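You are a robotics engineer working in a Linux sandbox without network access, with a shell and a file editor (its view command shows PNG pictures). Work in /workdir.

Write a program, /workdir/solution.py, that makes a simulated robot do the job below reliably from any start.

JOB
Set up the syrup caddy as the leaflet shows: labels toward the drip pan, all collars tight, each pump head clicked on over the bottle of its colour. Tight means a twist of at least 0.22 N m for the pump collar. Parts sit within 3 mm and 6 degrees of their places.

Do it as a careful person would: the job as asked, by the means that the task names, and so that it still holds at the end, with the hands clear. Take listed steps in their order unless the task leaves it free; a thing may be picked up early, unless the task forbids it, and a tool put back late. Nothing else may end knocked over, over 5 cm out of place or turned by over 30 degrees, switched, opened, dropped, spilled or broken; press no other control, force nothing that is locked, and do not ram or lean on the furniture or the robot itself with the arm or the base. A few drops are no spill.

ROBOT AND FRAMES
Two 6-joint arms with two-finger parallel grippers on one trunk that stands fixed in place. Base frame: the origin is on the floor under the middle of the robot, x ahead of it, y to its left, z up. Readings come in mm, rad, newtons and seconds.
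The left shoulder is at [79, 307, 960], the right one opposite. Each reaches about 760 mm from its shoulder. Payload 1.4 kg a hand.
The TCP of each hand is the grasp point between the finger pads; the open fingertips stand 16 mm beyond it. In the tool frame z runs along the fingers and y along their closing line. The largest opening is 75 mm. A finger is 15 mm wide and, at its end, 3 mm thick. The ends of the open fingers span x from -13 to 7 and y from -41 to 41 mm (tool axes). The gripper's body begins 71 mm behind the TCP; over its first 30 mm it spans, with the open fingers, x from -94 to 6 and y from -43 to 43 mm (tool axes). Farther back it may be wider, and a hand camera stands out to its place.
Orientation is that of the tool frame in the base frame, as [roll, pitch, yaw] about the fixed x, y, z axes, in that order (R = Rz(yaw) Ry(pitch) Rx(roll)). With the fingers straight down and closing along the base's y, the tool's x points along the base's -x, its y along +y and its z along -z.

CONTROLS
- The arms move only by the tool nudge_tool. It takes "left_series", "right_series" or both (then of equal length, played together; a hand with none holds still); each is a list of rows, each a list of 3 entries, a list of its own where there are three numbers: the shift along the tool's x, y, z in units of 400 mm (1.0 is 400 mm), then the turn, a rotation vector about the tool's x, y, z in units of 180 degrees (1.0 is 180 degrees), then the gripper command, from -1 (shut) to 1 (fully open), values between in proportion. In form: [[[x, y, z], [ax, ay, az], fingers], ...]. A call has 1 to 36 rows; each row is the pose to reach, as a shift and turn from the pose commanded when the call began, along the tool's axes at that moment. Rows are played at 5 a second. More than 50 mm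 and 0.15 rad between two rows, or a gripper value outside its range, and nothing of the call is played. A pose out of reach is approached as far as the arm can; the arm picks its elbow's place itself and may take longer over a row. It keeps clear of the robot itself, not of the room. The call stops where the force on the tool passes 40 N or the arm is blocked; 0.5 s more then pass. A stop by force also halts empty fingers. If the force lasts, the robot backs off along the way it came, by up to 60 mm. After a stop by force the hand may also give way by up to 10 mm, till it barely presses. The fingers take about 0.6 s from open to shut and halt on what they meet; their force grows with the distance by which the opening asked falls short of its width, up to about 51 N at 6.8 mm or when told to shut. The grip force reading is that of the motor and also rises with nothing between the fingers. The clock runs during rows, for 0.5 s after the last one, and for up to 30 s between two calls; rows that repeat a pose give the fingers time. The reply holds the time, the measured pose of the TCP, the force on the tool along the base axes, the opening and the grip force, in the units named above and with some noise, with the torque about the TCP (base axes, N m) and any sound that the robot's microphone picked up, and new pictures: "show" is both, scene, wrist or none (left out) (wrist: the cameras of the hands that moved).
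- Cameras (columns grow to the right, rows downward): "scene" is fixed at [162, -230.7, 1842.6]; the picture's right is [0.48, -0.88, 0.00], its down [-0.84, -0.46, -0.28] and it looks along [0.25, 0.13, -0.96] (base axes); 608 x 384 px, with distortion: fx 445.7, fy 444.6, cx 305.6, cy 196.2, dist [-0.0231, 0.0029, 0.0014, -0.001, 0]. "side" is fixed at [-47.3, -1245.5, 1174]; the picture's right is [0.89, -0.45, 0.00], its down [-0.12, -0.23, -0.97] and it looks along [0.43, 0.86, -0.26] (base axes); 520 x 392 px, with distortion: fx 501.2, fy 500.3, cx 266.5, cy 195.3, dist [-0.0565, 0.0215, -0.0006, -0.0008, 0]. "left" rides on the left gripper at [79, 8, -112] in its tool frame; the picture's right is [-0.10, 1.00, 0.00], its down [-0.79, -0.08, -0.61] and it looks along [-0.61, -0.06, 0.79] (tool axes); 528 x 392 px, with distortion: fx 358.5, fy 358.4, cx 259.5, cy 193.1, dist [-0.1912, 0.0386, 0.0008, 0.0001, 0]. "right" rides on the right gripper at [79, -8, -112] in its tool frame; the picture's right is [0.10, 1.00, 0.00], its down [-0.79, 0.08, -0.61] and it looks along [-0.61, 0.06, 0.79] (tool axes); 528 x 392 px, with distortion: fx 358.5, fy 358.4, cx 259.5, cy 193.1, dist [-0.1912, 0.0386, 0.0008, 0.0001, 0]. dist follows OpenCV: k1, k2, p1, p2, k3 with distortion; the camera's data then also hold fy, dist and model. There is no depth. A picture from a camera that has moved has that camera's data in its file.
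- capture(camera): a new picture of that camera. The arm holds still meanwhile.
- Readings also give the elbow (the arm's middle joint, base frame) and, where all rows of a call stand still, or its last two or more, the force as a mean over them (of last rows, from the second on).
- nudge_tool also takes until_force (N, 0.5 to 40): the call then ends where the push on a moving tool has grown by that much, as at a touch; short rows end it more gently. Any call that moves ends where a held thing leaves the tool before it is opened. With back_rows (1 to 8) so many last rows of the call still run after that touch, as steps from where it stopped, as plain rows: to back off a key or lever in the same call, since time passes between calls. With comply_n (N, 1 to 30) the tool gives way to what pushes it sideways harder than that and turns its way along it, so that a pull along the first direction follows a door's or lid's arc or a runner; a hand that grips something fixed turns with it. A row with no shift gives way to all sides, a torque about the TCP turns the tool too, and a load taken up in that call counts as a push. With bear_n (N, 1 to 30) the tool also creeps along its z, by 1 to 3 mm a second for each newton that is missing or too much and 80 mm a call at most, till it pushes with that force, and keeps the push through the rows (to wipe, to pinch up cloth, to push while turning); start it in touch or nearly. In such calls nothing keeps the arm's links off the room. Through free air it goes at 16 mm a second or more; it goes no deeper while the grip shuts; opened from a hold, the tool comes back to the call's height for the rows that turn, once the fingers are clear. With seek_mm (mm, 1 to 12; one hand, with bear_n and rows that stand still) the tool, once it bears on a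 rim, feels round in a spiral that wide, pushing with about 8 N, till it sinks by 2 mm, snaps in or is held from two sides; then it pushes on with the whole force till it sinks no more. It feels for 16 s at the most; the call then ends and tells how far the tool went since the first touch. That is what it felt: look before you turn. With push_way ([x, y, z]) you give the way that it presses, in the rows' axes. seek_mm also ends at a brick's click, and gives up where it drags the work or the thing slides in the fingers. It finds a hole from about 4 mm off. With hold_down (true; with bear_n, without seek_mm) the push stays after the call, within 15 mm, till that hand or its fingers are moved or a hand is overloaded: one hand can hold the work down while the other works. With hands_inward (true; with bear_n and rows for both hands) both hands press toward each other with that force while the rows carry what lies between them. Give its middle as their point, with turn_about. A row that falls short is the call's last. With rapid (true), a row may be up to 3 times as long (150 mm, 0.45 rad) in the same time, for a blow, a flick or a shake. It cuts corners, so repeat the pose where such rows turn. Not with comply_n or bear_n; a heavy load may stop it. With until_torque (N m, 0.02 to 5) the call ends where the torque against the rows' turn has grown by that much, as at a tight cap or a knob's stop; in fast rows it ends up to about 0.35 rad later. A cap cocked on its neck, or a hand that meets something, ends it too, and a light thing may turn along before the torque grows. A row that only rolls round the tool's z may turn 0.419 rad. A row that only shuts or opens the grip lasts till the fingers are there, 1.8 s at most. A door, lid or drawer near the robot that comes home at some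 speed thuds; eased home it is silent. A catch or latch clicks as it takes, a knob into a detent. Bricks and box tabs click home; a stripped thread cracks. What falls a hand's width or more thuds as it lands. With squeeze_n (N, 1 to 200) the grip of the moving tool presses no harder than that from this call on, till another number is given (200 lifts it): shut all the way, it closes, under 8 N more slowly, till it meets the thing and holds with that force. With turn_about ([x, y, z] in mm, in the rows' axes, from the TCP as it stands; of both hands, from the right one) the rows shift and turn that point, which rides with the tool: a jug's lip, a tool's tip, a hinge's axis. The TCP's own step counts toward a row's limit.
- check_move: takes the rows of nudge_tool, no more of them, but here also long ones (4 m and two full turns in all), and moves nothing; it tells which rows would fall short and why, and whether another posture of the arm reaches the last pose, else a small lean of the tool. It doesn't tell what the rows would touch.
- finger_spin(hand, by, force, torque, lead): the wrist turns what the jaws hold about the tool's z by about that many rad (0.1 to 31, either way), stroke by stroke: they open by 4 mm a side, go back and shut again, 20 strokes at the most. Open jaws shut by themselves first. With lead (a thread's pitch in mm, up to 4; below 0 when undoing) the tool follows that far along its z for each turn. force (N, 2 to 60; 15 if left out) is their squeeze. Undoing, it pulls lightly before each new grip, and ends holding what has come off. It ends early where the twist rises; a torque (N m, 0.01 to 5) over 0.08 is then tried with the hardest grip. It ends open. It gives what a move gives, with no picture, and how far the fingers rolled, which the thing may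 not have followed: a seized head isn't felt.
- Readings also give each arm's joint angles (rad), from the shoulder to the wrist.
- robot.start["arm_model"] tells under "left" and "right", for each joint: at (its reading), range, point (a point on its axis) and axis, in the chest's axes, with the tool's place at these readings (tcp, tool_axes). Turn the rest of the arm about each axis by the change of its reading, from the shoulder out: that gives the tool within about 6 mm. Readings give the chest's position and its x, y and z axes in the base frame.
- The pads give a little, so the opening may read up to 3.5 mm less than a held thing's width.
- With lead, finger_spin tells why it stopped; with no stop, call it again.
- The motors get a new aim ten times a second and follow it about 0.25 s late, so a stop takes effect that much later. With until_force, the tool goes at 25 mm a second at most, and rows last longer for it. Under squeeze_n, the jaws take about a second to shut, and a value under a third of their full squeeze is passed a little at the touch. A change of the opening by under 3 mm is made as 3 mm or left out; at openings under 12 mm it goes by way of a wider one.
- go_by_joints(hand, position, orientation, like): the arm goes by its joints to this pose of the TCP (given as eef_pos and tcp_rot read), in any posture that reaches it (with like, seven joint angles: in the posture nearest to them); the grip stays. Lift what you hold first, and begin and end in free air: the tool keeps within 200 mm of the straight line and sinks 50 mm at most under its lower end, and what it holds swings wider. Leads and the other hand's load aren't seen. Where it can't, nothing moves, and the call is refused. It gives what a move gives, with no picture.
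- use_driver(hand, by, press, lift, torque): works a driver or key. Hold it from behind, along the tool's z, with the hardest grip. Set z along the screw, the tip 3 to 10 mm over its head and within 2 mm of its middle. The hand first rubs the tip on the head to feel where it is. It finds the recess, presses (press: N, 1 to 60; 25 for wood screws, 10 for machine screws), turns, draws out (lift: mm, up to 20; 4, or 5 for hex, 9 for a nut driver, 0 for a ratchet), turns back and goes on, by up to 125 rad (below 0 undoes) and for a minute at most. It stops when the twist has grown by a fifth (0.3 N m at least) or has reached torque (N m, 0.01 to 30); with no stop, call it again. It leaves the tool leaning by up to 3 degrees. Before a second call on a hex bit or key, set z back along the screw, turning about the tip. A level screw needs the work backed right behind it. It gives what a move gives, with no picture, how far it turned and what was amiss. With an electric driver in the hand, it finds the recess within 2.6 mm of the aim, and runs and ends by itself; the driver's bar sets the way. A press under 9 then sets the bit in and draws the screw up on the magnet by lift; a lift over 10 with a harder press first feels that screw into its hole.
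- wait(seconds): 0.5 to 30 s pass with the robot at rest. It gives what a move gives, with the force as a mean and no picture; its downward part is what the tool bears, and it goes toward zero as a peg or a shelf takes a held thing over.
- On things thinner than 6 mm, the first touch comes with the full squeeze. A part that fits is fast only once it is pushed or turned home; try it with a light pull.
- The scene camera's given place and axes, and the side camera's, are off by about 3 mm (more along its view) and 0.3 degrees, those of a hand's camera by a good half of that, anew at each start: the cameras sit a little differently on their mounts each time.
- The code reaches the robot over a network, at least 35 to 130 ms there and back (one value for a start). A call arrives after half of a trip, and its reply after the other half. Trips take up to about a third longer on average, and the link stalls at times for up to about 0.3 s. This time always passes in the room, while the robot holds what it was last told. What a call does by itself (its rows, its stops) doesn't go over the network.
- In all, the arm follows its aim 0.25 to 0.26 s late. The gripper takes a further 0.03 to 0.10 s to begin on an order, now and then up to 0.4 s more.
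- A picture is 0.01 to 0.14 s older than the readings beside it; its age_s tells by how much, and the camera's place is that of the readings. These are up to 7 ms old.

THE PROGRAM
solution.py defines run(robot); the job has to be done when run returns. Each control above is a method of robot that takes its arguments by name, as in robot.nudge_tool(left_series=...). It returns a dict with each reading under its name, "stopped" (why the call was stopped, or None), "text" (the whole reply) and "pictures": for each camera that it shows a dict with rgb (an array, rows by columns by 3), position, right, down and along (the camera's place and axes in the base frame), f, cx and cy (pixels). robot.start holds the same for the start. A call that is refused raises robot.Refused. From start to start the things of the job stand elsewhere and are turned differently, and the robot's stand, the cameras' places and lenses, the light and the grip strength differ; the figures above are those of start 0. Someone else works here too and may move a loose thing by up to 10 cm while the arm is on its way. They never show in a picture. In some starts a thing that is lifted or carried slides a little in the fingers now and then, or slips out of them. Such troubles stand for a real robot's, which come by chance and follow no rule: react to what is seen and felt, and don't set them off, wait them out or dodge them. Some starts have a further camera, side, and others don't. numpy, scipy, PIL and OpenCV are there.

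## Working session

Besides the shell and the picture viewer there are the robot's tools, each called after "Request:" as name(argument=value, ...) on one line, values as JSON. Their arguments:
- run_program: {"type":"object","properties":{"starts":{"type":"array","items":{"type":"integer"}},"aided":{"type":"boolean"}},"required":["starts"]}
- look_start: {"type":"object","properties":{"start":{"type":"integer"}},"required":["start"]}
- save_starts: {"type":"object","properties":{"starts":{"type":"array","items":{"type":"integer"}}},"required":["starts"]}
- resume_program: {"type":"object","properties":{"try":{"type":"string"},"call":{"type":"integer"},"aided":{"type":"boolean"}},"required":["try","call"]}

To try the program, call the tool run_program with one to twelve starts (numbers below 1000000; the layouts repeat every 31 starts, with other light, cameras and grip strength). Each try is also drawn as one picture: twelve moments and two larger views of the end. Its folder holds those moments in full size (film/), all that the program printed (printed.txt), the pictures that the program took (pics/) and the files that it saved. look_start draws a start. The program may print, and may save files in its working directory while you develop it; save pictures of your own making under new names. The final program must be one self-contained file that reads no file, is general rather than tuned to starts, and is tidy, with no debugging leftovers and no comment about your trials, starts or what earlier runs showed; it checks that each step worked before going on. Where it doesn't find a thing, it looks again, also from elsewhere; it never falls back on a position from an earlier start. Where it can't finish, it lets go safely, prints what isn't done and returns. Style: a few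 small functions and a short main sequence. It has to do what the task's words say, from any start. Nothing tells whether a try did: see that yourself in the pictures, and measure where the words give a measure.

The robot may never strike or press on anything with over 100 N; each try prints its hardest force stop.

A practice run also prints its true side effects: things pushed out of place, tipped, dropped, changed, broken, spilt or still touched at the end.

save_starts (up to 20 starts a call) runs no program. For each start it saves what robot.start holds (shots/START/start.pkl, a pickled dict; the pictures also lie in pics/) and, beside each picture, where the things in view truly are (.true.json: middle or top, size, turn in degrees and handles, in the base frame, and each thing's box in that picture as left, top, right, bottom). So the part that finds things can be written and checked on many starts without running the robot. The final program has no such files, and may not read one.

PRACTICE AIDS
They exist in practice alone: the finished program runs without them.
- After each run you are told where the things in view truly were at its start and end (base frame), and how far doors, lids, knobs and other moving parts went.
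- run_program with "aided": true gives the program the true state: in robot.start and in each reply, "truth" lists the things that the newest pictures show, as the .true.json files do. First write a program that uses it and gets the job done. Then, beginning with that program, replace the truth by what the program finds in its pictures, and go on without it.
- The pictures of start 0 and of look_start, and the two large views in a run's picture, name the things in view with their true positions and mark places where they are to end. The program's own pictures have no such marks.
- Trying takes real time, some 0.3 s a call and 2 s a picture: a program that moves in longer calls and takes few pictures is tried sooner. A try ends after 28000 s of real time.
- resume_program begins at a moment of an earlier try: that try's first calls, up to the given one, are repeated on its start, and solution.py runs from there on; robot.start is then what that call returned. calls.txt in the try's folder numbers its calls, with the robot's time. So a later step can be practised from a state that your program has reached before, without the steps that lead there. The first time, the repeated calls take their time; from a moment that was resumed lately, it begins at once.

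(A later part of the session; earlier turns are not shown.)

Request:
run_program(starts=[0,1,2,3,4,5,6,8,9,10,12,13], aided=true)

```text
start 0: the program ran to its end; ended at 1178 s after 633 calls; force stops 0; side effects: none; picture: runs/019_start0/film.png
truly, at the start (base frame, mm): syrup caddy middle [529.0, -218.0, 761.0], turned -92.0 degrees; yellow syrup bottle middle [502.0, -42.0, 803.0], turned 173.0 degrees; syrup pump middle [479.0, -461.0, 819.0], turned -79.0 degrees; red syrup bottle middle [548.0, 140.0, 803.0], turned 167.0 degrees; syrup pump middle [538.0, -449.0, 819.0], turned -79.0 degrees; blue syrup bottle middle [589.0, 34.0, 803.0], turned 38.0 degrees; syrup pump middle [597.0, -438.0, 819.0], turned -79.0 degrees; steel drip pan middle [333.0, -394.0, 749.0], turned 99.0 degrees; pump collar middle [404.0, 84.0, 748.0], turned -157.0 degrees; yellow pump head middle [475.0, 151.0, 752.0], turned -18.0 degrees; pump collar middle [370.0, -253.0, 748.0], turned 165.0 degrees; red pump head middle [435.0, -38.0, 752.0], turned -11.0 degrees; pump collar middle [408.0, -181.0, 748.0], turned -61.0 degrees; blue pump head middle [367.0, 3.0, 752.0], turned -20.0 degrees; white welcome box right back ear middle [385.0, 476.0, 741.0], turned to 0.0 degrees (shut 90.0, open 0.0); white welcome box right lid wing middle [394.0, 362.0, 741.0], turned to 0.0 degrees (shut 90.0, open 0.0)
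truly, at the end (base frame, mm): syrup caddy middle [484.0, -248.0, 761.0], turned -90.0 degrees; yellow syrup bottle middle [511.0, -170.0, 815.0], turned -91.0 degrees; syrup pump middle [512.0, -170.0, 845.0], turned -39.0 degrees; red syrup bottle middle [511.0, -247.0, 815.0], turned -90.0 degrees; syrup pump middle [512.0, -247.0, 845.0], turned -54.0 degrees; blue syrup bottle middle [513.0, -327.0, 815.0], turned -90.0 degrees; syrup pump middle [513.0, -326.0, 845.0], turned -58.0 degrees; steel drip pan middle [445.0, -250.0, 761.0], turned -90.0 degrees; pump collar middle [513.0, -327.0, 876.0], turned 138.0 degrees; yellow pump head middle [497.0, -170.0, 912.0], turned -90.0 degrees; pump collar middle [511.0, -170.0, 876.0], turned 93.0 degrees; red pump head middle [497.0, -247.0, 912.0], turned -90.0 degrees; pump collar middle [511.0, -247.0, 876.0], turned -154.0 degrees; blue pump head middle [499.0, -326.0, 912.0], turned -90.0 degrees; white welcome box right back ear middle [385.0, 476.0, 741.0], turned to 0.0 degrees (shut 90.0, open 0.0); white welcome box right side middle [385.0, 592.0, 741.0], turned to 0.0 degrees (shut 90.0, open 0.0)
truly, parts that move: white welcome box right back ear turns from 90 (shut) to 0 (open) degrees: 0 at the start, 0 to 0 on the way, 0 at the end; white welcome box right lid wing turns from 90 (shut) to 0 (open) degrees: 0 at the start, 0 to 0 on the way, 0 at the end; white welcome box right side turns from 90 (shut) to 0 (open) degrees: 0 at the start, 0 to 0 on the way, 0 at the end; white welcome box lid flap turns from 90 (shut) to 0 (open) degrees: 0 at the start, 0 to 0 on the way, 0 at the end; white welcome box lid turns from 90 (shut) to 0 (open) degrees: 0 at the start, 0 to 0 on the way, 0 at the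 end; white welcome box left lid wing turns from 90 (shut) to 0 (open) degrees: 0 at the start, 0 to 0 on the way, 0 at the end

start 1: the program ran to its end; ended at 1281 s after 650 calls; force stops 0; side effects: sy bottle0 on the floor; sy pump0 on the floor; sy head0 on the floor; sy collar1 on the floor; picture: runs/019_start1/film.png
truly, at the start (base frame, mm): syrup caddy middle [574.0, -161.0, 761.0], turned 103.0 degrees; yellow syrup bottle middle [514.0, 44.0, 803.0], turned 72.0 degrees; syrup pump middle [495.0, -345.0, 819.0], turned -93.0 degrees; red syrup bottle middle [464.0, 253.0, 803.0], turned 87.0 degrees; syrup pump middle [555.0, -348.0, 819.0], turned -93.0 degrees; blue syrup bottle middle [592.0, 85.0, 803.0], turned 35.0 degrees; syrup pump middle [615.0, -351.0, 819.0], turned -93.0 degrees; steel drip pan middle [441.0, -161.0, 749.0], turned -86.0 degrees; pump collar middle [367.0, 228.0, 748.0], turned 95.0 degrees; yellow pump head middle [455.0, 112.0, 752.0], turned 68.0 degrees; pump collar middle [596.0, 240.0, 748.0], turned 157.0 degrees; red pump head middle [385.0, 145.0, 752.0], turned 21.0 degrees; pump collar middle [365.0, -149.0, 748.0], turned -165.0 degrees; blue pump head middle [373.0, 341.0, 752.0], turned -71.0 degrees; pump rack middle [555.0, -348.0, 796.0], turned -3.0 degrees; white welcome box lid flap middle [545.0, 359.0, 741.0], turned to 0.0 degrees (shut 90.0, open 0.0)
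truly, at the end (base frame, mm): syrup caddy middle [472.0, -145.0, 761.0], turned 102.0 degrees; yellow syrup bottle middle [340.0, -280.0, 23.0], turned -175.0 degrees; syrup pump middle [338.0, -250.0, 22.0], turned -175.0 degrees; red syrup bottle middle [445.0, -151.0, 815.0], turned 102.0 degrees; syrup pump middle [445.0, -152.0, 845.0], turned -64.0 degrees; blue syrup bottle middle [428.0, -75.0, 815.0], turned 100.0 degrees; syrup pump middle [428.0, -74.0, 845.0], turned -67.0 degrees; steel drip pan middle [509.0, -137.0, 761.0], turned -78.0 degrees; pump collar middle [428.0, -75.0, 876.0], turned 104.0 degrees; yellow pump head middle [321.0, -178.0, 33.0], turned 8.0 degrees; pump collar middle [335.0, -219.0, 23.0], turned -175.0 degrees; red pump head middle [385.0, 145.0, 752.0], turned 21.0 degrees; pump collar middle [445.0, -151.0, 876.0], turned 121.0 degrees; blue pump head middle [373.0, 341.0, 752.0], turned -71.0 degrees; white welcome box right lid wing middle [444.0, 462.0, 741.0], turned to 0.0 degrees (shut 90.0, open 0.0); white welcome box right back ear middle [435.0, 576.0, 741.0], turned to 0.0 degrees (shut 90.0, open 0.0)
truly, parts that move: white welcome box lid flap turns from 90 (shut) to 0 (open) degrees: 0 at the start, 0 to 0 on the way, 0 at the end; white welcome box right lid wing turns from 90 (shut) to 0 (open) degrees: 0 at the start, 0 to 0 on the way, 0 at the end; white welcome box right back ear turns from 90 (shut) to 0 (open) degrees: 0 at the start, 0 to 0 on the way, 0 at the end; white welcome box lid turns from 90 (shut) to 0 (open) degrees: 0 at the start, 0 to 0 on the way, 0 at the end; white welcome box left lid wing turns from 90 (shut) to 0 (open) degrees: 0 at the start, 0 to 0 on the way, 0 at the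 end
put_head: the yellow head does not click on
put_head: the yellow head does not show where it was
put_head: the yellow head is nowhere to be seen
put_head: the yellow head is nowhere to be seen
put_head: the yellow head is nowhere to be seen
Not done: put_head yellow
Not done: put_head red
Not done: put_head blue

start 2: the program ran to its end; ended at 1246 s after 647 calls; force stops 0; side effects: none; picture: runs/019_start2/film.png
truly, at the start (base frame, mm): syrup caddy middle [544.0, -139.0, 761.0], turned -87.0 degrees; yellow syrup bottle middle [586.0, 64.0, 803.0], turned -144.0 degrees; syrup pump middle [409.0, -343.0, 819.0], turned -105.0 degrees; red syrup bottle middle [541.0, 153.0, 803.0], turned -41.0 degrees; syrup pump middle [466.0, -359.0, 819.0], turned -105.0 degrees; blue syrup bottle middle [343.0, 218.0, 803.0], turned 108.0 degrees; syrup pump middle [524.0, -374.0, 819.0], turned -105.0 degrees; steel drip pan middle [375.0, -152.0, 749.0], turned -121.0 degrees; pump collar middle [482.0, 256.0, 748.0], turned 78.0 degrees; yellow pump head middle [522.0, 327.0, 752.0], turned -174.0 degrees; pump collar middle [433.0, 84.0, 748.0], turned 116.0 degrees; red pump head middle [611.0, 240.0, 752.0], turned -156.0 degrees; pump collar middle [427.0, 7.0, 748.0], turned 93.0 degrees; blue pump head middle [435.0, 172.0, 752.0], turned 80.0 degrees; white welcome box right lid wing middle [394.0, 462.0, 741.0], turned to 0.0 degrees (shut 90.0, open 0.0); white welcome box right back ear middle [385.0, 576.0, 741.0], turned to 0.0 degrees (shut 90.0, open 0.0)
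truly, at the end (base frame, mm): syrup caddy middle [420.0, -132.0, 761.0], turned -85.0 degrees; yellow syrup bottle middle [441.0, -50.0, 815.0], turned -85.0 degrees; syrup pump middle [441.0, -50.0, 845.0], turned -70.0 degrees; red syrup bottle middle [448.0, -129.0, 815.0], turned -86.0 degrees; syrup pump middle [448.0, -128.0, 845.0], turned -72.0 degrees; blue syrup bottle middle [456.0, -207.0, 815.0], turned -85.0 degrees; syrup pump middle [456.0, -206.0, 845.0], turned -76.0 degrees; steel drip pan middle [383.0, -136.0, 761.0], turned -84.0 degrees; pump collar middle [456.0, -207.0, 876.0], turned -6.0 degrees; yellow pump head middle [426.0, -52.0, 912.0], turned -84.0 degrees; pump collar middle [448.0, -129.0, 876.0], turned 77.0 degrees; red pump head middle [433.0, -130.0, 912.0], turned -85.0 degrees; pump collar middle [441.0, -50.0, 876.0], turned 73.0 degrees; blue pump head middle [442.0, -208.0, 912.0], turned -85.0 degrees; white welcome box right lid wing middle [394.0, 462.0, 741.0], turned to 0.0 degrees (shut 90.0, open 0.0); white welcome box right back ear middle [385.0, 576.0, 741.0], turned to 0.0 degrees (shut 90.0, open 0.0)
truly, parts that move: white welcome box right lid wing turns from 90 (shut) to 0 (open) degrees: 0 at the start, 0 to 0 on the way, 0 at the end; white welcome box right back ear turns from 90 (shut) to 0 (open) degrees: 0 at the start, 0 to 0 on the way, 0 at the end; white welcome box lid flap turns from 90 (shut) to 0 (open) degrees: 0 at the start, 0 to 0 on the way, 0 at the end; white welcome box lid turns from 90 (shut) to 0 (open) degrees: 0 at the start, 0 to 0 on the way, 0 at the end
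put_bottle: the arm fell short
put_bottle: the arm fell short
put_bottle: the arm fell short

start 3: the program ran to its end; ended at 1212 s after 625 calls; force stops 0; side effects: none; picture: runs/019_start3/film.png
truly, at the start (base frame, mm): syrup caddy middle [531.0, -17.0, 761.0], turned -75.0 degrees; yellow syrup bottle middle [343.0, 162.0, 803.0], turned -67.0 degrees; syrup pump middle [481.0, -229.0, 819.0], turned -90.0 degrees; red syrup bottle middle [523.0, 437.0, 803.0], turned -7.0 degrees; syrup pump middle [541.0, -229.0, 819.0], turned -90.0 degrees; blue syrup bottle middle [549.0, 260.0, 803.0], turned -68.0 degrees; syrup pump middle [601.0, -229.0, 819.0], turned -90.0 degrees; steel drip pan middle [386.0, -141.0, 749.0], turned -90.0 degrees; pump collar middle [351.0, 52.0, 748.0], turned 116.0 degrees; yellow pump head middle [342.0, 468.0, 752.0], turned -91.0 degrees; pump collar middle [547.0, 342.0, 748.0], turned 31.0 degrees; red pump head middle [343.0, 265.0, 752.0], turned -102.0 degrees; pump collar middle [413.0, 220.0, 748.0], turned 165.0 degrees; blue pump head middle [608.0, 442.0, 752.0], turned -26.0 degrees; pump rack middle [541.0, -229.0, 796.0], turned 0.0 degrees; white welcome box lid flap middle [495.0, 509.0, 741.0], turned to 0.0 degrees (shut 90.0, open 0.0)
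truly, at the end (base frame, mm): syrup caddy middle [419.0, -45.0, 761.0], turned -72.0 degrees; yellow syrup bottle middle [422.0, 37.0, 815.0], turned -72.0 degrees; syrup pump middle [422.0, 37.0, 845.0], turned -58.0 degrees; red syrup bottle middle [446.0, -36.0, 815.0], turned -73.0 degrees; syrup pump middle [446.0, -36.0, 845.0], turned -73.0 degrees; blue syrup bottle middle [471.0, -109.0, 815.0], turned -72.0 degrees; syrup pump middle [471.0, -110.0, 845.0], turned -73.0 degrees; steel drip pan middle [384.0, -57.0, 761.0], turned -71.0 degrees; pump collar middle [422.0, 37.0, 876.0], turned 48.0 degrees; yellow pump head middle [408.0, 32.0, 913.0], turned -72.0 degrees; pump collar middle [471.0, -109.0, 876.0], turned -56.0 degrees; red pump head middle [432.0, -40.0, 912.0], turned -72.0 degrees; pump collar middle [446.0, -36.0, 876.0], turned 62.0 degrees; blue pump head middle [457.0, -114.0, 912.0], turned -71.0 degrees; white welcome box right lid wing middle [395.0, 612.0, 741.0], turned to 0.0 degrees (shut 90.0, open 0.0); white welcome box lid flap middle [495.0, 509.0, 741.0], turned to 0.0 degrees (shut 90.0, open 0.0)
truly, parts that move: white welcome box lid flap turns from 90 (shut) to 0 (open) degrees: 0 at the start, 0 to 0 on the way, 0 at the end; white welcome box right lid wing turns from 90 (shut) to 0 (open) degrees: 0 at the start, 0 to 0 on the way, 0 at the end; white welcome box lid turns from 90 (shut) to 0 (open) degrees: 0 at the start, 0 to 0 on the way, 0 at the end; white welcome box left lid wing turns from 90 (shut) to 0 (open) degrees: 0 at the start, 0 to 0 on the way, 0 at the end
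put_head: the yellow head has moved

start 4: the program ran to its end; ended at 1254 s after 672 calls; force stops 0; side effects: none; picture: runs/019_start4/film.png
truly, at the start (base frame, mm): syrup caddy middle [499.0, -119.0, 761.0], turned -101.0 degrees; yellow syrup bottle middle [409.0, 219.0, 803.0], turned -174.0 degrees; syrup pump middle [363.0, -379.0, 819.0], turned -82.0 degrees; red syrup bottle middle [547.0, 164.0, 803.0], turned -4.0 degrees; syrup pump middle [422.0, -370.0, 819.0], turned -82.0 degrees; blue syrup bottle middle [550.0, 321.0, 803.0], turned 85.0 degrees; syrup pump middle [482.0, -361.0, 819.0], turned -82.0 degrees; steel drip pan middle [316.0, -208.0, 749.0], turned 50.0 degrees; pump collar middle [349.0, 309.0, 748.0], turned -3.0 degrees; yellow pump head middle [304.0, 114.0, 752.0], turned -48.0 degrees; pump collar middle [301.0, 198.0, 748.0], turned 67.0 degrees; red pump head middle [417.0, 60.0, 752.0], turned 5.0 degrees; pump collar middle [341.0, -73.0, 748.0], turned -38.0 degrees; blue pump head middle [437.0, 291.0, 752.0], turned 17.0 degrees; white welcome box right lid wing middle [344.0, 462.0, 741.0], turned to 0.0 degrees (shut 90.0, open 0.0); white welcome box right back ear middle [335.0, 576.0, 741.0], turned to 0.0 degrees (shut 90.0, open 0.0)
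truly, at the end (base frame, mm): syrup caddy middle [445.0, -151.0, 761.0], turned -98.0 degrees; yellow syrup bottle middle [485.0, -78.0, 815.0], turned -98.0 degrees; syrup pump middle [485.0, -77.0, 845.0], turned -67.0 degrees; red syrup bottle middle [474.0, -154.0, 815.0], turned -98.0 degrees; syrup pump middle [474.0, -154.0, 845.0], turned -39.0 degrees; blue syrup bottle middle [463.0, -232.0, 815.0], turned -98.0 degrees; syrup pump middle [463.0, -232.0, 845.0], turned -70.0 degrees; steel drip pan middle [409.0, -147.0, 761.0], turned 83.0 degrees; pump collar middle [474.0, -154.0, 876.0], turned -85.0 degrees; yellow pump head middle [471.0, -75.0, 912.0], turned -98.0 degrees; pump collar middle [463.0, -232.0, 876.0], turned 2.0 degrees; red pump head middle [459.0, -152.0, 912.0], turned -98.0 degrees; pump collar middle [485.0, -78.0, 876.0], turned -121.0 degrees; blue pump head middle [448.0, -230.0, 912.0], turned -98.0 degrees; white welcome box right lid wing middle [344.0, 462.0, 741.0], turned to 0.0 degrees (shut 90.0, open 0.0); white welcome box right back ear middle [335.0, 576.0, 741.0], turned to 0.0 degrees (shut 90.0, open 0.0)
truly, parts that move: white welcome box right lid wing turns from 90 (shut) to 0 (open) degrees: 0 at the start, 0 to 0 on the way, 0 at the end; white welcome box right back ear turns from 90 (shut) to 0 (open) degrees: 0 at the start, 0 to 0 on the way, 0 at the end; white welcome box lid flap turns from 90 (shut) to 0 (open) degrees: 0 at the start, 0 to 0 on the way, 0 at the end; white welcome box lid turns from 90 (shut) to 0 (open) degrees: 0 at the start, 0 to 0 on the way, 0 at the end; white welcome box left lid wing turns from 90 (shut) to 0 (open) degrees: 0 at the start, 0 to 0 on the way, 0 at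 the end

start 5: the program ran to its end; ended at 1551 s after 880 calls; force stops 0; side effects: none; picture: runs/019_start5/film.png
truly, at the start (base frame, mm): syrup caddy middle [556.0, -90.0, 761.0], turned -100.0 degrees; yellow syrup bottle middle [591.0, 161.0, 803.0], turned -81.0 degrees; syrup pump middle [388.0, -291.0, 819.0], turned -100.0 degrees; red syrup bottle middle [590.0, 249.0, 803.0], turned 72.0 degrees; syrup pump middle [447.0, -301.0, 819.0], turned -100.0 degrees; blue syrup bottle middle [488.0, 216.0, 803.0], turned -104.0 degrees; syrup pump middle [506.0, -312.0, 819.0], turned -100.0 degrees; steel drip pan middle [367.0, -2.0, 749.0], turned 67.0 degrees; pump collar middle [484.0, 321.0, 748.0], turned -33.0 degrees; yellow pump head middle [381.0, 330.0, 752.0], turned 4.0 degrees; pump collar middle [391.0, 155.0, 748.0], turned 19.0 degrees; red pump head middle [482.0, 120.0, 752.0], turned 179.0 degrees; pump collar middle [387.0, -150.0, 748.0], turned 161.0 degrees; blue pump head middle [394.0, 246.0, 752.0], turned -69.0 degrees; pump rack middle [447.0, -301.0, 796.0], turned -10.0 degrees; white welcome box lid flap middle [495.0, 409.0, 741.0], turned to 0.0 degrees (shut 90.0, open 0.0)
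truly, at the end (base frame, mm): syrup caddy middle [400.0, -102.0, 761.0], turned -98.0 degrees; yellow syrup bottle middle [439.0, -28.0, 815.0], turned -98.0 degrees; syrup pump middle [439.0, -28.0, 845.0], turned -70.0 degrees; red syrup bottle middle [428.0, -106.0, 815.0], turned -98.0 degrees; syrup pump middle [428.0, -106.0, 845.0], turned -82.0 degrees; blue syrup bottle middle [417.0, -183.0, 815.0], turned -99.0 degrees; syrup pump middle [417.0, -183.0, 845.0], turned -73.0 degrees; steel drip pan middle [363.0, -98.0, 761.0], turned 83.0 degrees; pump collar middle [417.0, -183.0, 876.0], turned -101.0 degrees; yellow pump head middle [424.0, -26.0, 912.0], turned -98.0 degrees; pump collar middle [428.0, -106.0, 876.0], turned -29.0 degrees; red pump head middle [414.0, -104.0, 912.0], turned -99.0 degrees; pump collar middle [439.0, -28.0, 876.0], turned 153.0 degrees; blue pump head middle [403.0, -181.0, 912.0], turned -98.0 degrees; white welcome box right lid wing middle [394.0, 512.0, 741.0], turned to 0.0 degrees (shut 90.0, open 0.0); white welcome box right back ear middle [385.0, 626.0, 741.0], turned to 0.0 degrees (shut 90.0, open 0.0)
truly, parts that move: white welcome box lid flap turns from 90 (shut) to 0 (open) degrees: 0 at the start, 0 to 0 on the way, 0 at the end; white welcome box right lid wing turns from 90 (shut) to 0 (open) degrees: 0 at the start, 0 to 0 on the way, 0 at the end; white welcome box right back ear turns from 90 (shut) to 0 (open) degrees: 0 at the start, 0 to 0 on the way, 0 at the end; white welcome box left lid wing turns from 90 (shut) to 0 (open) degrees: 0 at the start, 0 to 0 on the way, 0 at the end; white welcome box lid turns from 90 (shut) to 0 (open) degrees: 0 at the start, 0 to 0 on the way, 0 at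 the end
put_bottle: the blue bottle does not go in
put_bottle: the blue bottle does not go in

start 6: the program ran to its end; ended at 1116 s after 579 calls; force stops 0; side effects: none; picture: runs/019_start6/film.png
truly, at the start (base frame, mm): syrup caddy middle [514.0, -160.0, 761.0], turned -90.0 degrees; yellow syrup bottle middle [520.0, 53.0, 803.0], turned -72.0 degrees; syrup pump middle [377.0, -340.0, 819.0], turned -92.0 degrees; red syrup bottle middle [418.0, 216.0, 803.0], turned 56.0 degrees; syrup pump middle [437.0, -342.0, 819.0], turned -92.0 degrees; blue syrup bottle middle [320.0, 139.0, 803.0], turned 87.0 degrees; syrup pump middle [497.0, -345.0, 819.0], turned -92.0 degrees; steel drip pan middle [362.0, -113.0, 749.0], turned 66.0 degrees; pump collar middle [391.0, 293.0, 748.0], turned 0.0 degrees; yellow pump head middle [406.0, 72.0, 752.0], turned 25.0 degrees; pump collar middle [520.0, 179.0, 748.0], turned -177.0 degrees; red pump head middle [298.0, 53.0, 752.0], turned -73.0 degrees; pump collar middle [252.0, -110.0, 748.0], turned 123.0 degrees; blue pump head middle [322.0, 290.0, 752.0], turned 1.0 degrees; white welcome box right lid wing middle [344.0, 462.0, 741.0], turned to 0.0 degrees (shut 90.0, open 0.0); white welcome box right back ear middle [335.0, 576.0, 741.0], turned to 0.0 degrees (shut 90.0, open 0.0)
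truly, at the end (base frame, mm): syrup caddy middle [447.0, -157.0, 761.0], turned -89.0 degrees; yellow syrup bottle middle [473.0, -78.0, 815.0], turned -89.0 degrees; syrup pump middle [473.0, -78.0, 845.0], turned -61.0 degrees; red syrup bottle middle [474.0, -157.0, 815.0], turned -89.0 degrees; syrup pump middle [475.0, -157.0, 845.0], turned -76.0 degrees; blue syrup bottle middle [477.0, -235.0, 815.0], turned -89.0 degrees; syrup pump middle [477.0, -235.0, 845.0], turned -88.0 degrees; steel drip pan middle [409.0, -153.0, 765.0], turned 91.0 degrees; pump collar middle [474.0, -157.0, 876.0], turned -72.0 degrees; yellow pump head middle [458.0, -79.0, 912.0], turned -89.0 degrees; pump collar middle [473.0, -78.0, 876.0], turned 121.0 degrees; red pump head middle [460.0, -157.0, 913.0], turned -88.0 degrees; pump collar middle [477.0, -235.0, 876.0], turned 6.0 degrees; blue pump head middle [463.0, -235.0, 912.0], turned -89.0 degrees; white welcome box right lid wing middle [344.0, 462.0, 741.0], turned to 0.0 degrees (shut 90.0, open 0.0); white welcome box right back ear middle [335.0, 576.0, 741.0], turned to 0.0 degrees (shut 90.0, open 0.0)
truly, parts that move: white welcome box right lid wing turns from 90 (shut) to 0 (open) degrees: 0 at the start, 0 to 0 on the way, 0 at the end; white welcome box right back ear turns from 90 (shut) to 0 (open) degrees: 0 at the start, 0 to 0 on the way, 0 at the end; white welcome box lid flap turns from 90 (shut) to 0 (open) degrees: 0 at the start, 0 to 0 on the way, 0 at the end; white welcome box lid turns from 90 (shut) to 0 (open) degrees: 0 at the start, 0 to 0 on the way, 0 at the end

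start 8: the program ran to its end; ended at 1101 s after 558 calls; force stops 0; side effects: none; picture: runs/019_start8/film.png
truly, at the start (base frame, mm): syrup caddy middle [500.0, -273.0, 761.0], turned -94.0 degrees; yellow syrup bottle middle [284.0, 240.0, 803.0], turned -128.0 degrees; syrup pump middle [416.0, -469.0, 819.0], turned -97.0 degrees; red syrup bottle middle [545.0, 75.0, 803.0], turned -45.0 degrees; syrup pump middle [475.0, -477.0, 819.0], turned -97.0 degrees; blue syrup bottle middle [493.0, -43.0, 803.0], turned 160.0 degrees; syrup pump middle [535.0, -484.0, 819.0], turned -97.0 degrees; steel drip pan middle [339.0, -244.0, 749.0], turned 110.0 degrees; pump collar middle [307.0, -86.0, 748.0], turned 135.0 degrees; yellow pump head middle [271.0, -13.0, 752.0], turned -118.0 degrees; pump collar middle [392.0, 30.0, 748.0], turned -178.0 degrees; red pump head middle [418.0, -61.0, 752.0], turned -50.0 degrees; pump collar middle [377.0, 112.0, 748.0], turned 4.0 degrees; blue pump head middle [290.0, 114.0, 752.0], turned -65.0 degrees; pump rack middle [475.0, -477.0, 796.0], turned -7.0 degrees; white welcome box lid flap middle [445.0, 259.0, 741.0], turned to 0.0 degrees (shut 90.0, open 0.0)
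truly, at the end (base frame, mm): syrup caddy middle [489.0, -283.0, 761.0], turned -92.0 degrees; yellow syrup bottle middle [521.0, -205.0, 815.0], turned -92.0 degrees; syrup pump middle [521.0, -205.0, 845.0], turned -52.0 degrees; red syrup bottle middle [517.0, -284.0, 815.0], turned -93.0 degrees; syrup pump middle [518.0, -284.0, 845.0], turned -81.0 degrees; blue syrup bottle middle [514.0, -362.0, 815.0], turned -94.0 degrees; syrup pump middle [514.0, -362.0, 845.0], turned -81.0 degrees; steel drip pan middle [451.0, -282.0, 761.0], turned -92.0 degrees; pump collar middle [514.0, -362.0, 876.0], turned 17.0 degrees; yellow pump head middle [506.0, -205.0, 912.0], turned -92.0 degrees; pump collar middle [521.0, -205.0, 876.0], turned 147.0 degrees; red pump head middle [503.0, -283.0, 912.0], turned -92.0 degrees; pump collar middle [517.0, -284.0, 876.0], turned -58.0 degrees; blue pump head middle [499.0, -362.0, 912.0], turned -93.0 degrees; white welcome box right back ear middle [335.0, 476.0, 741.0], turned to 0.0 degrees (shut 90.0, open 0.0); white welcome box right side middle [335.0, 592.0, 741.0], turned to 0.0 degrees (shut 90.0, open 0.0)
truly, parts that move: white welcome box lid flap turns from 90 (shut) to 0 (open) degrees: 0 at the start, 0 to 0 on the way, 0 at the end; white welcome box right back ear turns from 90 (shut) to 0 (open) degrees: 0 at the start, 0 to 0 on the way, 0 at the end; white welcome box right side turns from 90 (shut) to 0 (open) degrees: 0 at the start, 0 to 0 on the way, 0 at the end; white welcome box right lid wing turns from 90 (shut) to 0 (open) degrees: 0 at the start, 0 to 0 on the way, 0 at the end

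start 9: the program ran to its end; ended at 1127 s after 584 calls; force stops 0; side effects: none; picture: runs/019_start9/film.png
truly, at the start (base frame, mm): syrup caddy middle [452.0, -131.0, 761.0], turned -99.0 degrees; yellow syrup bottle middle [552.0, 50.0, 803.0], turned -26.0 degrees; syrup pump middle [383.0, -374.0, 819.0], turned -88.0 degrees; red syrup bottle middle [527.0, 262.0, 803.0], turned -74.0 degrees; syrup pump middle [443.0, -373.0, 819.0], turned -88.0 degrees; blue syrup bottle middle [554.0, 159.0, 803.0], turned -146.0 degrees; syrup pump middle [503.0, -371.0, 819.0], turned -88.0 degrees; steel drip pan middle [313.0, -164.0, 749.0], turned -94.0 degrees; pump collar middle [295.0, 221.0, 748.0], turned 93.0 degrees; yellow pump head middle [411.0, 72.0, 752.0], turned 128.0 degrees; pump collar middle [405.0, 167.0, 748.0], turned -90.0 degrees; red pump head middle [314.0, 86.0, 752.0], turned -76.0 degrees; pump collar middle [457.0, 272.0, 748.0], turned -147.0 degrees; blue pump head middle [368.0, 227.0, 752.0], turned 71.0 degrees; pump rack middle [443.0, -373.0, 796.0], turned 2.0 degrees; white welcome box lid flap middle [445.0, 359.0, 741.0], turned to 0.0 degrees (shut 90.0, open 0.0)
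truly, at the end (base frame, mm): syrup caddy middle [425.0, -147.0, 761.0], turned -96.0 degrees; yellow syrup bottle middle [462.0, -71.0, 815.0], turned -96.0 degrees; syrup pump middle [462.0, -71.0, 845.0], turned -55.0 degrees; red syrup bottle middle [454.0, -149.0, 815.0], turned -97.0 degrees; syrup pump middle [454.0, -149.0, 845.0], turned -46.0 degrees; blue syrup bottle middle [445.0, -228.0, 815.0], turned -96.0 degrees; syrup pump middle [446.0, -228.0, 845.0], turned -65.0 degrees; steel drip pan middle [388.0, -142.0, 761.0], turned -96.0 degrees; pump collar middle [445.0, -228.0, 876.0], turned 29.0 degrees; yellow pump head middle [448.0, -69.0, 913.0], turned -96.0 degrees; pump collar middle [454.0, -149.0, 876.0], turned -136.0 degrees; red pump head middle [439.0, -147.0, 912.0], turned -97.0 degrees; pump collar middle [462.0, -71.0, 876.0], turned 120.0 degrees; blue pump head middle [431.0, -226.0, 912.0], turned -96.0 degrees; white welcome box right lid wing middle [344.0, 462.0, 741.0], turned to 0.0 degrees (shut 90.0, open 0.0); white welcome box right back ear middle [335.0, 576.0, 741.0], turned to 0.0 degrees (shut 90.0, open 0.0)
truly, parts that move: white welcome box lid flap turns from 90 (shut) to 0 (open) degrees: 0 at the start, 0 to 0 on the way, 0 at the end; white welcome box right lid wing turns from 90 (shut) to 0 (open) degrees: 0 at the start, 0 to 0 on the way, 0 at the end; white welcome box right back ear turns from 90 (shut) to 0 (open) degrees: 0 at the start, 0 to 0 on the way, 0 at the end; white welcome box lid turns from 90 (shut) to 0 (open) degrees: 0 at the start, 0 to 0 on the way, 0 at the end; white welcome box left lid wing turns from 90 (shut) to 0 (open) degrees: 0 at the start, 0 to 0 on the way, 0 at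 the end
put_head: the blue head does not show where it was

start 10: the program ran to its end; ended at 1162 s after 600 calls; force stops 0; side effects: none; picture: runs/019_start10/film.png
truly, at the start (base frame, mm): syrup caddy middle [539.0, 25.0, 761.0], turned -95.0 degrees; yellow syrup bottle middle [330.0, 349.0, 803.0], turned 61.0 degrees; syrup pump middle [466.0, -205.0, 819.0], turned -80.0 degrees; red syrup bottle middle [401.0, 195.0, 803.0], turned -132.0 degrees; syrup pump middle [525.0, -195.0, 819.0], turned -80.0 degrees; blue syrup bottle middle [608.0, 469.0, 803.0], turned 180.0 degrees; syrup pump middle [584.0, -184.0, 819.0], turned -80.0 degrees; steel drip pan middle [372.0, -53.0, 749.0], turned -87.0 degrees; pump collar middle [508.0, 362.0, 748.0], turned 64.0 degrees; yellow pump head middle [545.0, 219.0, 752.0], turned 93.0 degrees; pump collar middle [333.0, 276.0, 748.0], turned 40.0 degrees; red pump head middle [328.0, 167.0, 752.0], turned -17.0 degrees; pump collar middle [463.0, 294.0, 748.0], turned 61.0 degrees; blue pump head middle [372.0, 442.0, 752.0], turned -90.0 degrees; white welcome box right lid wing middle [395.0, 612.0, 741.0], turned to 0.0 degrees (shut 90.0, open 0.0); white welcome box lid flap middle [495.0, 509.0, 741.0], turned to 0.0 degrees (shut 90.0, open 0.0)
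truly, at the end (base frame, mm): syrup caddy middle [398.0, -7.0, 761.0], turned -92.0 degrees; yellow syrup bottle middle [429.0, 70.0, 815.0], turned -92.0 degrees; syrup pump middle [429.0, 70.0, 845.0], turned -49.0 degrees; red syrup bottle middle [427.0, -8.0, 815.0], turned -92.0 degrees; syrup pump middle [427.0, -8.0, 845.0], turned -44.0 degrees; blue syrup bottle middle [424.0, -85.0, 815.0], turned -93.0 degrees; syrup pump middle [424.0, -85.0, 845.0], turned -62.0 degrees; steel drip pan middle [360.0, -7.0, 761.0], turned -91.0 degrees; pump collar middle [429.0, 70.0, 876.0], turned 12.0 degrees; yellow pump head middle [414.0, 70.0, 913.0], turned -92.0 degrees; pump collar middle [424.0, -85.0, 876.0], turned 45.0 degrees; red pump head middle [412.0, -8.0, 913.0], turned -92.0 degrees; pump collar middle [427.0, -8.0, 876.0], turned -17.0 degrees; blue pump head middle [409.0, -85.0, 912.0], turned -92.0 degrees; white welcome box right lid wing middle [395.0, 612.0, 741.0], turned to 0.0 degrees (shut 90.0, open 0.0); white welcome box lid flap middle [495.0, 509.0, 741.0], turned to 0.0 degrees (shut 90.0, open 0.0)
truly, parts that move: white welcome box right lid wing turns from 90 (shut) to 0 (open) degrees: 0 at the start, 0 to 0 on the way, 0 at the end; white welcome box lid flap turns from 90 (shut) to 0 (open) degrees: 0 at the start, 0 to 0 on the way, 0 at the end; white welcome box lid turns from 90 (shut) to 0 (open) degrees: 0 at the start, 0 to 0 on the way, 0 at the end; white welcome box left lid wing turns from 90 (shut) to 0 (open) degrees: 0 at the start, 0 to 0 on the way, 0 at the end
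put_collar: the collar has moved

start 12: the program ran to its end; ended at 1232 s after 663 calls; force stops 0; side effects: none; picture: runs/019_start12/film.png
truly, at the start (base frame, mm): syrup caddy middle [546.0, -84.0, 761.0], turned -85.0 degrees; yellow syrup bottle middle [560.0, 290.0, 803.0], turned 76.0 degrees; syrup pump middle [468.0, -314.0, 819.0], turned -85.0 degrees; red syrup bottle middle [391.0, 278.0, 803.0], turned -165.0 degrees; syrup pump middle [528.0, -309.0, 819.0], turned -85.0 degrees; blue syrup bottle middle [523.0, 101.0, 803.0], turned -125.0 degrees; syrup pump middle [587.0, -304.0, 819.0], turned -85.0 degrees; steel drip pan middle [349.0, -183.0, 749.0], turned 109.0 degrees; pump collar middle [454.0, 180.0, 748.0], turned -120.0 degrees; yellow pump head middle [329.0, 159.0, 752.0], turned -174.0 degrees; pump collar middle [310.0, 79.0, 748.0], turned 17.0 degrees; red pump head middle [403.0, -30.0, 752.0], turned -112.0 degrees; pump collar middle [412.0, 51.0, 748.0], turned 169.0 degrees; blue pump head middle [469.0, 338.0, 752.0], turned -56.0 degrees; pump rack middle [528.0, -309.0, 796.0], turned 5.0 degrees; white welcome box lid flap middle [495.0, 409.0, 741.0], turned to 0.0 degrees (shut 90.0, open 0.0)
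truly, at the end (base frame, mm): syrup caddy middle [437.0, -123.0, 761.0], turned -87.0 degrees; yellow syrup bottle middle [462.0, -44.0, 815.0], turned -87.0 degrees; syrup pump middle [462.0, -44.0, 845.0], turned -44.0 degrees; red syrup bottle middle [466.0, -122.0, 815.0], turned -88.0 degrees; syrup pump middle [467.0, -121.0, 845.0], turned -72.0 degrees; blue syrup bottle middle [469.0, -200.0, 815.0], turned -87.0 degrees; syrup pump middle [470.0, -199.0, 845.0], turned -73.0 degrees; steel drip pan middle [399.0, -126.0, 761.0], turned 93.0 degrees; pump collar middle [462.0, -44.0, 876.0], turned 158.0 degrees; yellow pump head middle [448.0, -45.0, 912.0], turned -87.0 degrees; pump collar middle [469.0, -200.0, 876.0], turned -34.0 degrees; red pump head middle [452.0, -122.0, 912.0], turned -88.0 degrees; pump collar middle [466.0, -122.0, 876.0], turned 132.0 degrees; blue pump head middle [455.0, -200.0, 912.0], turned -87.0 degrees; white welcome box right lid wing middle [394.0, 512.0, 741.0], turned to 0.0 degrees (shut 90.0, open 0.0); white welcome box lid middle [495.0, 515.0, 741.0], turned to 0.0 degrees (shut 90.0, open 0.0)
truly, parts that move: white welcome box lid flap turns from 90 (shut) to 0 (open) degrees: 0 at the start, 0 to 0 on the way, 0 at the end; white welcome box right lid wing turns from 90 (shut) to 0 (open) degrees: 0 at the start, 0 to 0 on the way, 0 at the end; white welcome box lid turns from 90 (shut) to 0 (open) degrees: 0 at the start, 0 to 0 on the way, 0 at the end; white welcome box right back ear turns from 90 (shut) to 0 (open) degrees: 0 at the start, 0 to 0 on the way, 0 at the end

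start 13: the program ran to its end; ended at 1337 s after 664 calls; force stops 0; side effects: none; picture: runs/019_start13/film.png
truly, at the start (base frame, mm): syrup caddy middle [539.0, -152.0, 761.0], turned 74.0 degrees; yellow syrup bottle middle [350.0, 144.0, 803.0], turned -148.0 degrees; syrup pump middle [464.0, -359.0, 819.0], turned -92.0 degrees; red syrup bottle middle [569.0, 255.0, 803.0], turned -85.0 degrees; syrup pump middle [524.0, -361.0, 819.0], turned -92.0 degrees; blue syrup bottle middle [542.0, 41.0, 803.0], turned 135.0 degrees; syrup pump middle [584.0, -364.0, 819.0], turned -92.0 degrees; steel drip pan middle [345.0, -266.0, 749.0], turned -97.0 degrees; pump collar middle [331.0, 234.0, 748.0], turned 53.0 degrees; yellow pump head middle [321.0, -74.0, 752.0], turned 129.0 degrees; pump collar middle [364.0, 346.0, 748.0], turned -148.0 degrees; red pump head middle [604.0, 159.0, 752.0], turned -121.0 degrees; pump collar middle [478.0, 177.0, 748.0], turned 92.0 degrees; blue pump head middle [488.0, 258.0, 752.0], turned -40.0 degrees; white welcome box right lid wing middle [394.0, 462.0, 741.0], turned to 0.0 degrees (shut 90.0, open 0.0); white welcome box right back ear middle [385.0, 576.0, 741.0], turned to 0.0 degrees (shut 90.0, open 0.0)
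truly, at the end (base frame, mm): syrup caddy middle [474.0, -144.0, 761.0], turned 77.0 degrees; yellow syrup bottle middle [429.0, -214.0, 815.0], turned 76.0 degrees; syrup pump middle [430.0, -214.0, 845.0], turned -67.0 degrees; red syrup bottle middle [448.0, -137.0, 815.0], turned 77.0 degrees; syrup pump middle [448.0, -137.0, 845.0], turned -75.0 degrees; blue syrup bottle middle [466.0, -61.0, 815.0], turned 77.0 degrees; syrup pump middle [466.0, -61.0, 845.0], turned -60.0 degrees; steel drip pan middle [510.0, -153.0, 761.0], turned -103.0 degrees; pump collar middle [466.0, -61.0, 876.0], turned 71.0 degrees; yellow pump head middle [444.0, -217.0, 913.0], turned 77.0 degrees; pump collar middle [429.0, -214.0, 876.0], turned 70.0 degrees; red pump head middle [463.0, -141.0, 913.0], turned 77.0 degrees; pump collar middle [448.0, -137.0, 876.0], turned 19.0 degrees; blue pump head middle [481.0, -64.0, 913.0], turned 77.0 degrees; white welcome box right lid wing middle [394.0, 462.0, 741.0], turned to 0.0 degrees (shut 90.0, open 0.0); white welcome box right back ear middle [385.0, 576.0, 741.0], turned to 0.0 degrees (shut 90.0, open 0.0)
truly, parts that move: white welcome box right lid wing turns from 90 (shut) to 0 (open) degrees: 0 at the start, 0 to 0 on the way, 0 at the end; white welcome box right back ear turns from 90 (shut) to 0 (open) degrees: 0 at the start, 0 to 0 on the way, 0 at the end; white welcome box lid flap turns from 90 (shut) to 0 (open) degrees: 0 at the start, 0 to 0 on the way, 0 at the end; white welcome box lid turns from 90 (shut) to 0 (open) degrees: 0 at the start, 0 to 0 on the way, 0 at the end; white welcome box left lid wing turns from 90 (shut) to 0 (open) degrees: 0 at the start, 0 to 0 on the way, 0 at the end
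```

```bash
cd /workdir && cp -r src old/src_019; grep -H "XX\|!!" runs/019_start*/say.txt | grep -v "heard: snap\|torque grew" | cut -c10-190; grep -n "== put_head" runs/019_start1/say.txt
```

```text
start1/say.txt:[546 1084s] XX the yellow head does not click on
start1/say.txt:[554 1100s] !! nudge_tool None ['heard: thud, thud, thud']
start1/say.txt:[556 1102s] XX the yellow head does not show where it was
start1/say.txt:[588 1165s] XX the yellow head is nowhere to be seen
start1/say.txt:[618 1221s] XX the yellow head is nowhere to be seen
start1/say.txt:[648 1278s] XX the yellow head is nowhere to be seen
start10/say.txt:[248 419s] XX the collar has moved
start2/say.txt:[141 236s] !! nudge_tool None ['right hand out of reach, approached as far as the arm can: row 3 (row 3: joint 4 at its end (1 is at the shoulder); short by 31.0 mm a
start2/say.txt:[142 237s] XX the arm fell short
start2/say.txt:[143 238s] !! nudge_tool None ['right hand out of reach, approached as far as the arm can: row 1 (row 1: joint 4 at its end (1 is at the shoulder); short by 13.0 mm a
start2/say.txt:[144 239s] XX the arm fell short
start2/say.txt:[147 252s] !! nudge_tool None ['right hand out of reach, approached as far as the arm can: row 22 (row 22: joint 4 at its end (1 is at the shoulder); short by 5.0 mm 
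start2/say.txt:[148 252s] XX the arm fell short
start3/say.txt:[499 1001s] XX the yellow head has moved
start5/say.txt:[271 431s] XX the blue bottle does not go in
start5/say.txt:[342 530s] XX the blue bottle does not go in
start9/say.txt:[538 1053s] XX the blue head does not show where it was
265:[504 1007s] == put_head 0 real 1593 cpu 58
```

```bash
cd /workdir && awk '/== put_head/{f=1} f' runs/019_start1/say.txt | cut -c1-200 | head -70
```

```text
[504 1007s] == put_head 0 real 1593 cpu 58
[504 1007s] pick yellow head left tilt 15 cost 3.92 to [380.  32. 740.]
[508 1020s]   look yellow head q=0.76 true[455 112 752] z740 yaw68 tilt0 e-t[0.4 2.3 0.4] dyaw -0.5 | caddy 0.62
[510 1022s]   look yellow head q=0.81 true[455 112 752] z740 yaw68 tilt0 e-t[0.4 2.3 0.4] dyaw -0.5 | caddy None
[511 1024s]   reached miss [-0.3 -0.2 -0.6]
[513 1027s]   picked w 25.70
[515 1030s]   look yellow head q=0.85 true[395  36 775] z762 yaw120 tilt1 e-t[-0.6  2.   0.2] dyaw -0.2 | caddy 0.61
[517 1034s]    f [-0.  -0.  -1.5]  tip[379.8  33.7 751.6] lag[-12.  -1. -13.] F[-1.1, 1.3, 5.4] M[0.01, -0.01, 0.01] w25.7
[521 1038s]   look yellow head q=0.66 true[391  39 752] z740 yaw120 tilt0 e-t[0.1 2.  0.5] dyaw -0.2 | caddy 0.60
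[521 1038s] pick yellow head right tilt 15 cost 1.62 to [ 462. -225.  901.]
[525 1047s]   look yellow head q=0.72 true[391  39 752] z740 yaw120 tilt0 e-t[0.1 1.9 0.5] dyaw -0.2 | caddy 0.76
[527 1049s]   look yellow head q=0.75 true[391  39 752] z740 yaw120 tilt0 e-t[0.1 1.9 0.5] dyaw -0.2 | caddy 0.73
[531 1056s]   reached miss [-2.9 -2.7 -1.7]
[533 1058s]   picked w 26.10
[536 1064s]   look yellow head q=0.73 true[ 477 -224  937] z924 yaw102 tilt0 e-t[0.1 2.5 0.1] dyaw 0.6 | caddy 0.61 rel [-0.2 -1.2 23.9  0.2 -0.3  0.5]
[540 1069s]   lined [-0.   0.3 17.  -0.2  0.1  0.1]
[541 1072s]    h [-0.4  0.   7.7 -0.1 -0.1 -0. ]
[542 1075s]   bear 14 [-0.5 -0.9  2.3 -0.8 -0.1 -0. ] tip[ 467.5 -223.9  916.1] lag[-1.  -0.4 -4.9] F[0.6, 0.0, 12.2] M[-0.08, 0.13, 0.02] w26.1
[543 1078s]   bear 22 [-0.9 -5.2  0.5 -3.3 -0.  -0.1] tip[ 471.2 -223.5  914.5] lag[-4.8 -0.7 -3.2] F[-3.0, 1.1, 20.7] M[-0.04, 0.29, 0.04] w26.1
[544 1081s]   bear 30 [-1.1 -6.1 -4.4 -4.1 -0.1 -0.1] tip[ 472.  -223.5  909.6] lag[-5.6 -0.8  1.7] F[-5.9, -0.6, 28.1] M[-0.06, 0.52, -0.03] w26.1
[545 1084s]   bear 30 [-1.  -6.  -6.4 -4.4 -0.1 -0.1] tip[ 471.9 -223.5  907.7] lag[-5.5 -1.1  3.7] F[-6.9, 0.1, 29.2] M[-0.08, 0.52, -0.01] w26.1
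[546 1084s] XX the yellow head does not click on
[547 1085s]    h [-1.1 -4.   2.9 -4.8 -0.  -0.2]
[550 1093s]   look yellow head q=0.10 true[369  21 770] z738 yaw157 tilt74 e-t[10.9 16.8  7.9] dyaw -7.7 | caddy 0.82
[552 1098s]    f [-0.  -0.  -1.5]  tip[376.4  31.9 772.9] lag[  5.3   0.5 -47.5] F[-3.8, -3.6, 20.0] M[-0.12, 0.32, -0.07] w25.7
[554 1100s] !! nudge_tool None ['heard: thud, thud, thud']
[556 1102s]   find yellow head [] was [373.4  27.2] 0.01
[556 1102s]   look yellow head q=0.01 true[ 321 -178   33] z2 yaw8 tilt92 e-t[ 59.7 217.7 719.5] dyaw 141.7 | caddy None
[556 1102s] XX the yellow head does not show where it was
[558 1108s]   find yellow head [] was None 0.01
[561 1114s]   look yellow head LOST | caddy 0.45
[561 1114s]   find yellow head [] was None 0.01
[565 1123s]   look yellow head LOST | caddy 0.64
[565 1123s]   find yellow head [] was None 0.01
[567 1126s]   look yellow head LOST | caddy 0.63
[567 1126s]   find yellow head [] was None 0.01
[569 1130s]   look yellow head LOST | caddy 0.68
[569 1130s]   find yellow head [] was None 0.01
[571 1133s]   look yellow head LOST | caddy None
[571 1133s]   find yellow head [] was None 0.01
[573 1137s]   look yellow head LOST | caddy 0.69
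[573 1137s]   find yellow head [] was None 0.01
[575 1140s]   look yellow head LOST | caddy None
[575 1140s]   find yellow head [] was None 0.01
[577 1144s]   look yellow head LOST | caddy None
[577 1144s]   find yellow head [] was None 0.01
[579 1147s]   look yellow head LOST | caddy None
[579 1147s]   find yellow head [] was None 0.01
[581 1150s]   look yellow head LOST | caddy None
[581 1150s]   find yellow head [] was None 0.01
[584 1159s]   look yellow head LOST | caddy None
[584 1159s]   find yellow head [] was None 0.01
[586 1162s]   look yellow head LOST | caddy None
[586 1162s]   find yellow head [] was None 0.01
[588 1165s]   look yellow head LOST | caddy None
[588 1165s]   find yellow head [] was None 0.01
[588 1165s] XX the yellow head is nowhere to be seen
[590 1168s]   find yellow head [] was None 0.01
[592 1173s]   look yellow head LOST | caddy 0.45
[592 1173s]   find yellow head [] was None 0.01
[595 1180s]   look yellow head LOST | caddy 0.64
[595 1180s]   find yellow head [] was None 0.01
[597 1184s]   look yellow head LOST | caddy 0.59
[597 1184s]   find yellow head [] was None 0.01
[599 1187s]   look yellow head LOST | caddy 0.68
[599 1187s]   find yellow head [] was None 0.01
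[601 1190s]   look yellow head LOST | caddy None
[601 1190s]   find yellow head [] was None 0.01
[603 1194s]   look yellow head LOST | caddy 0.66
[603 1194s]   find yellow head [] was None 0.01
```

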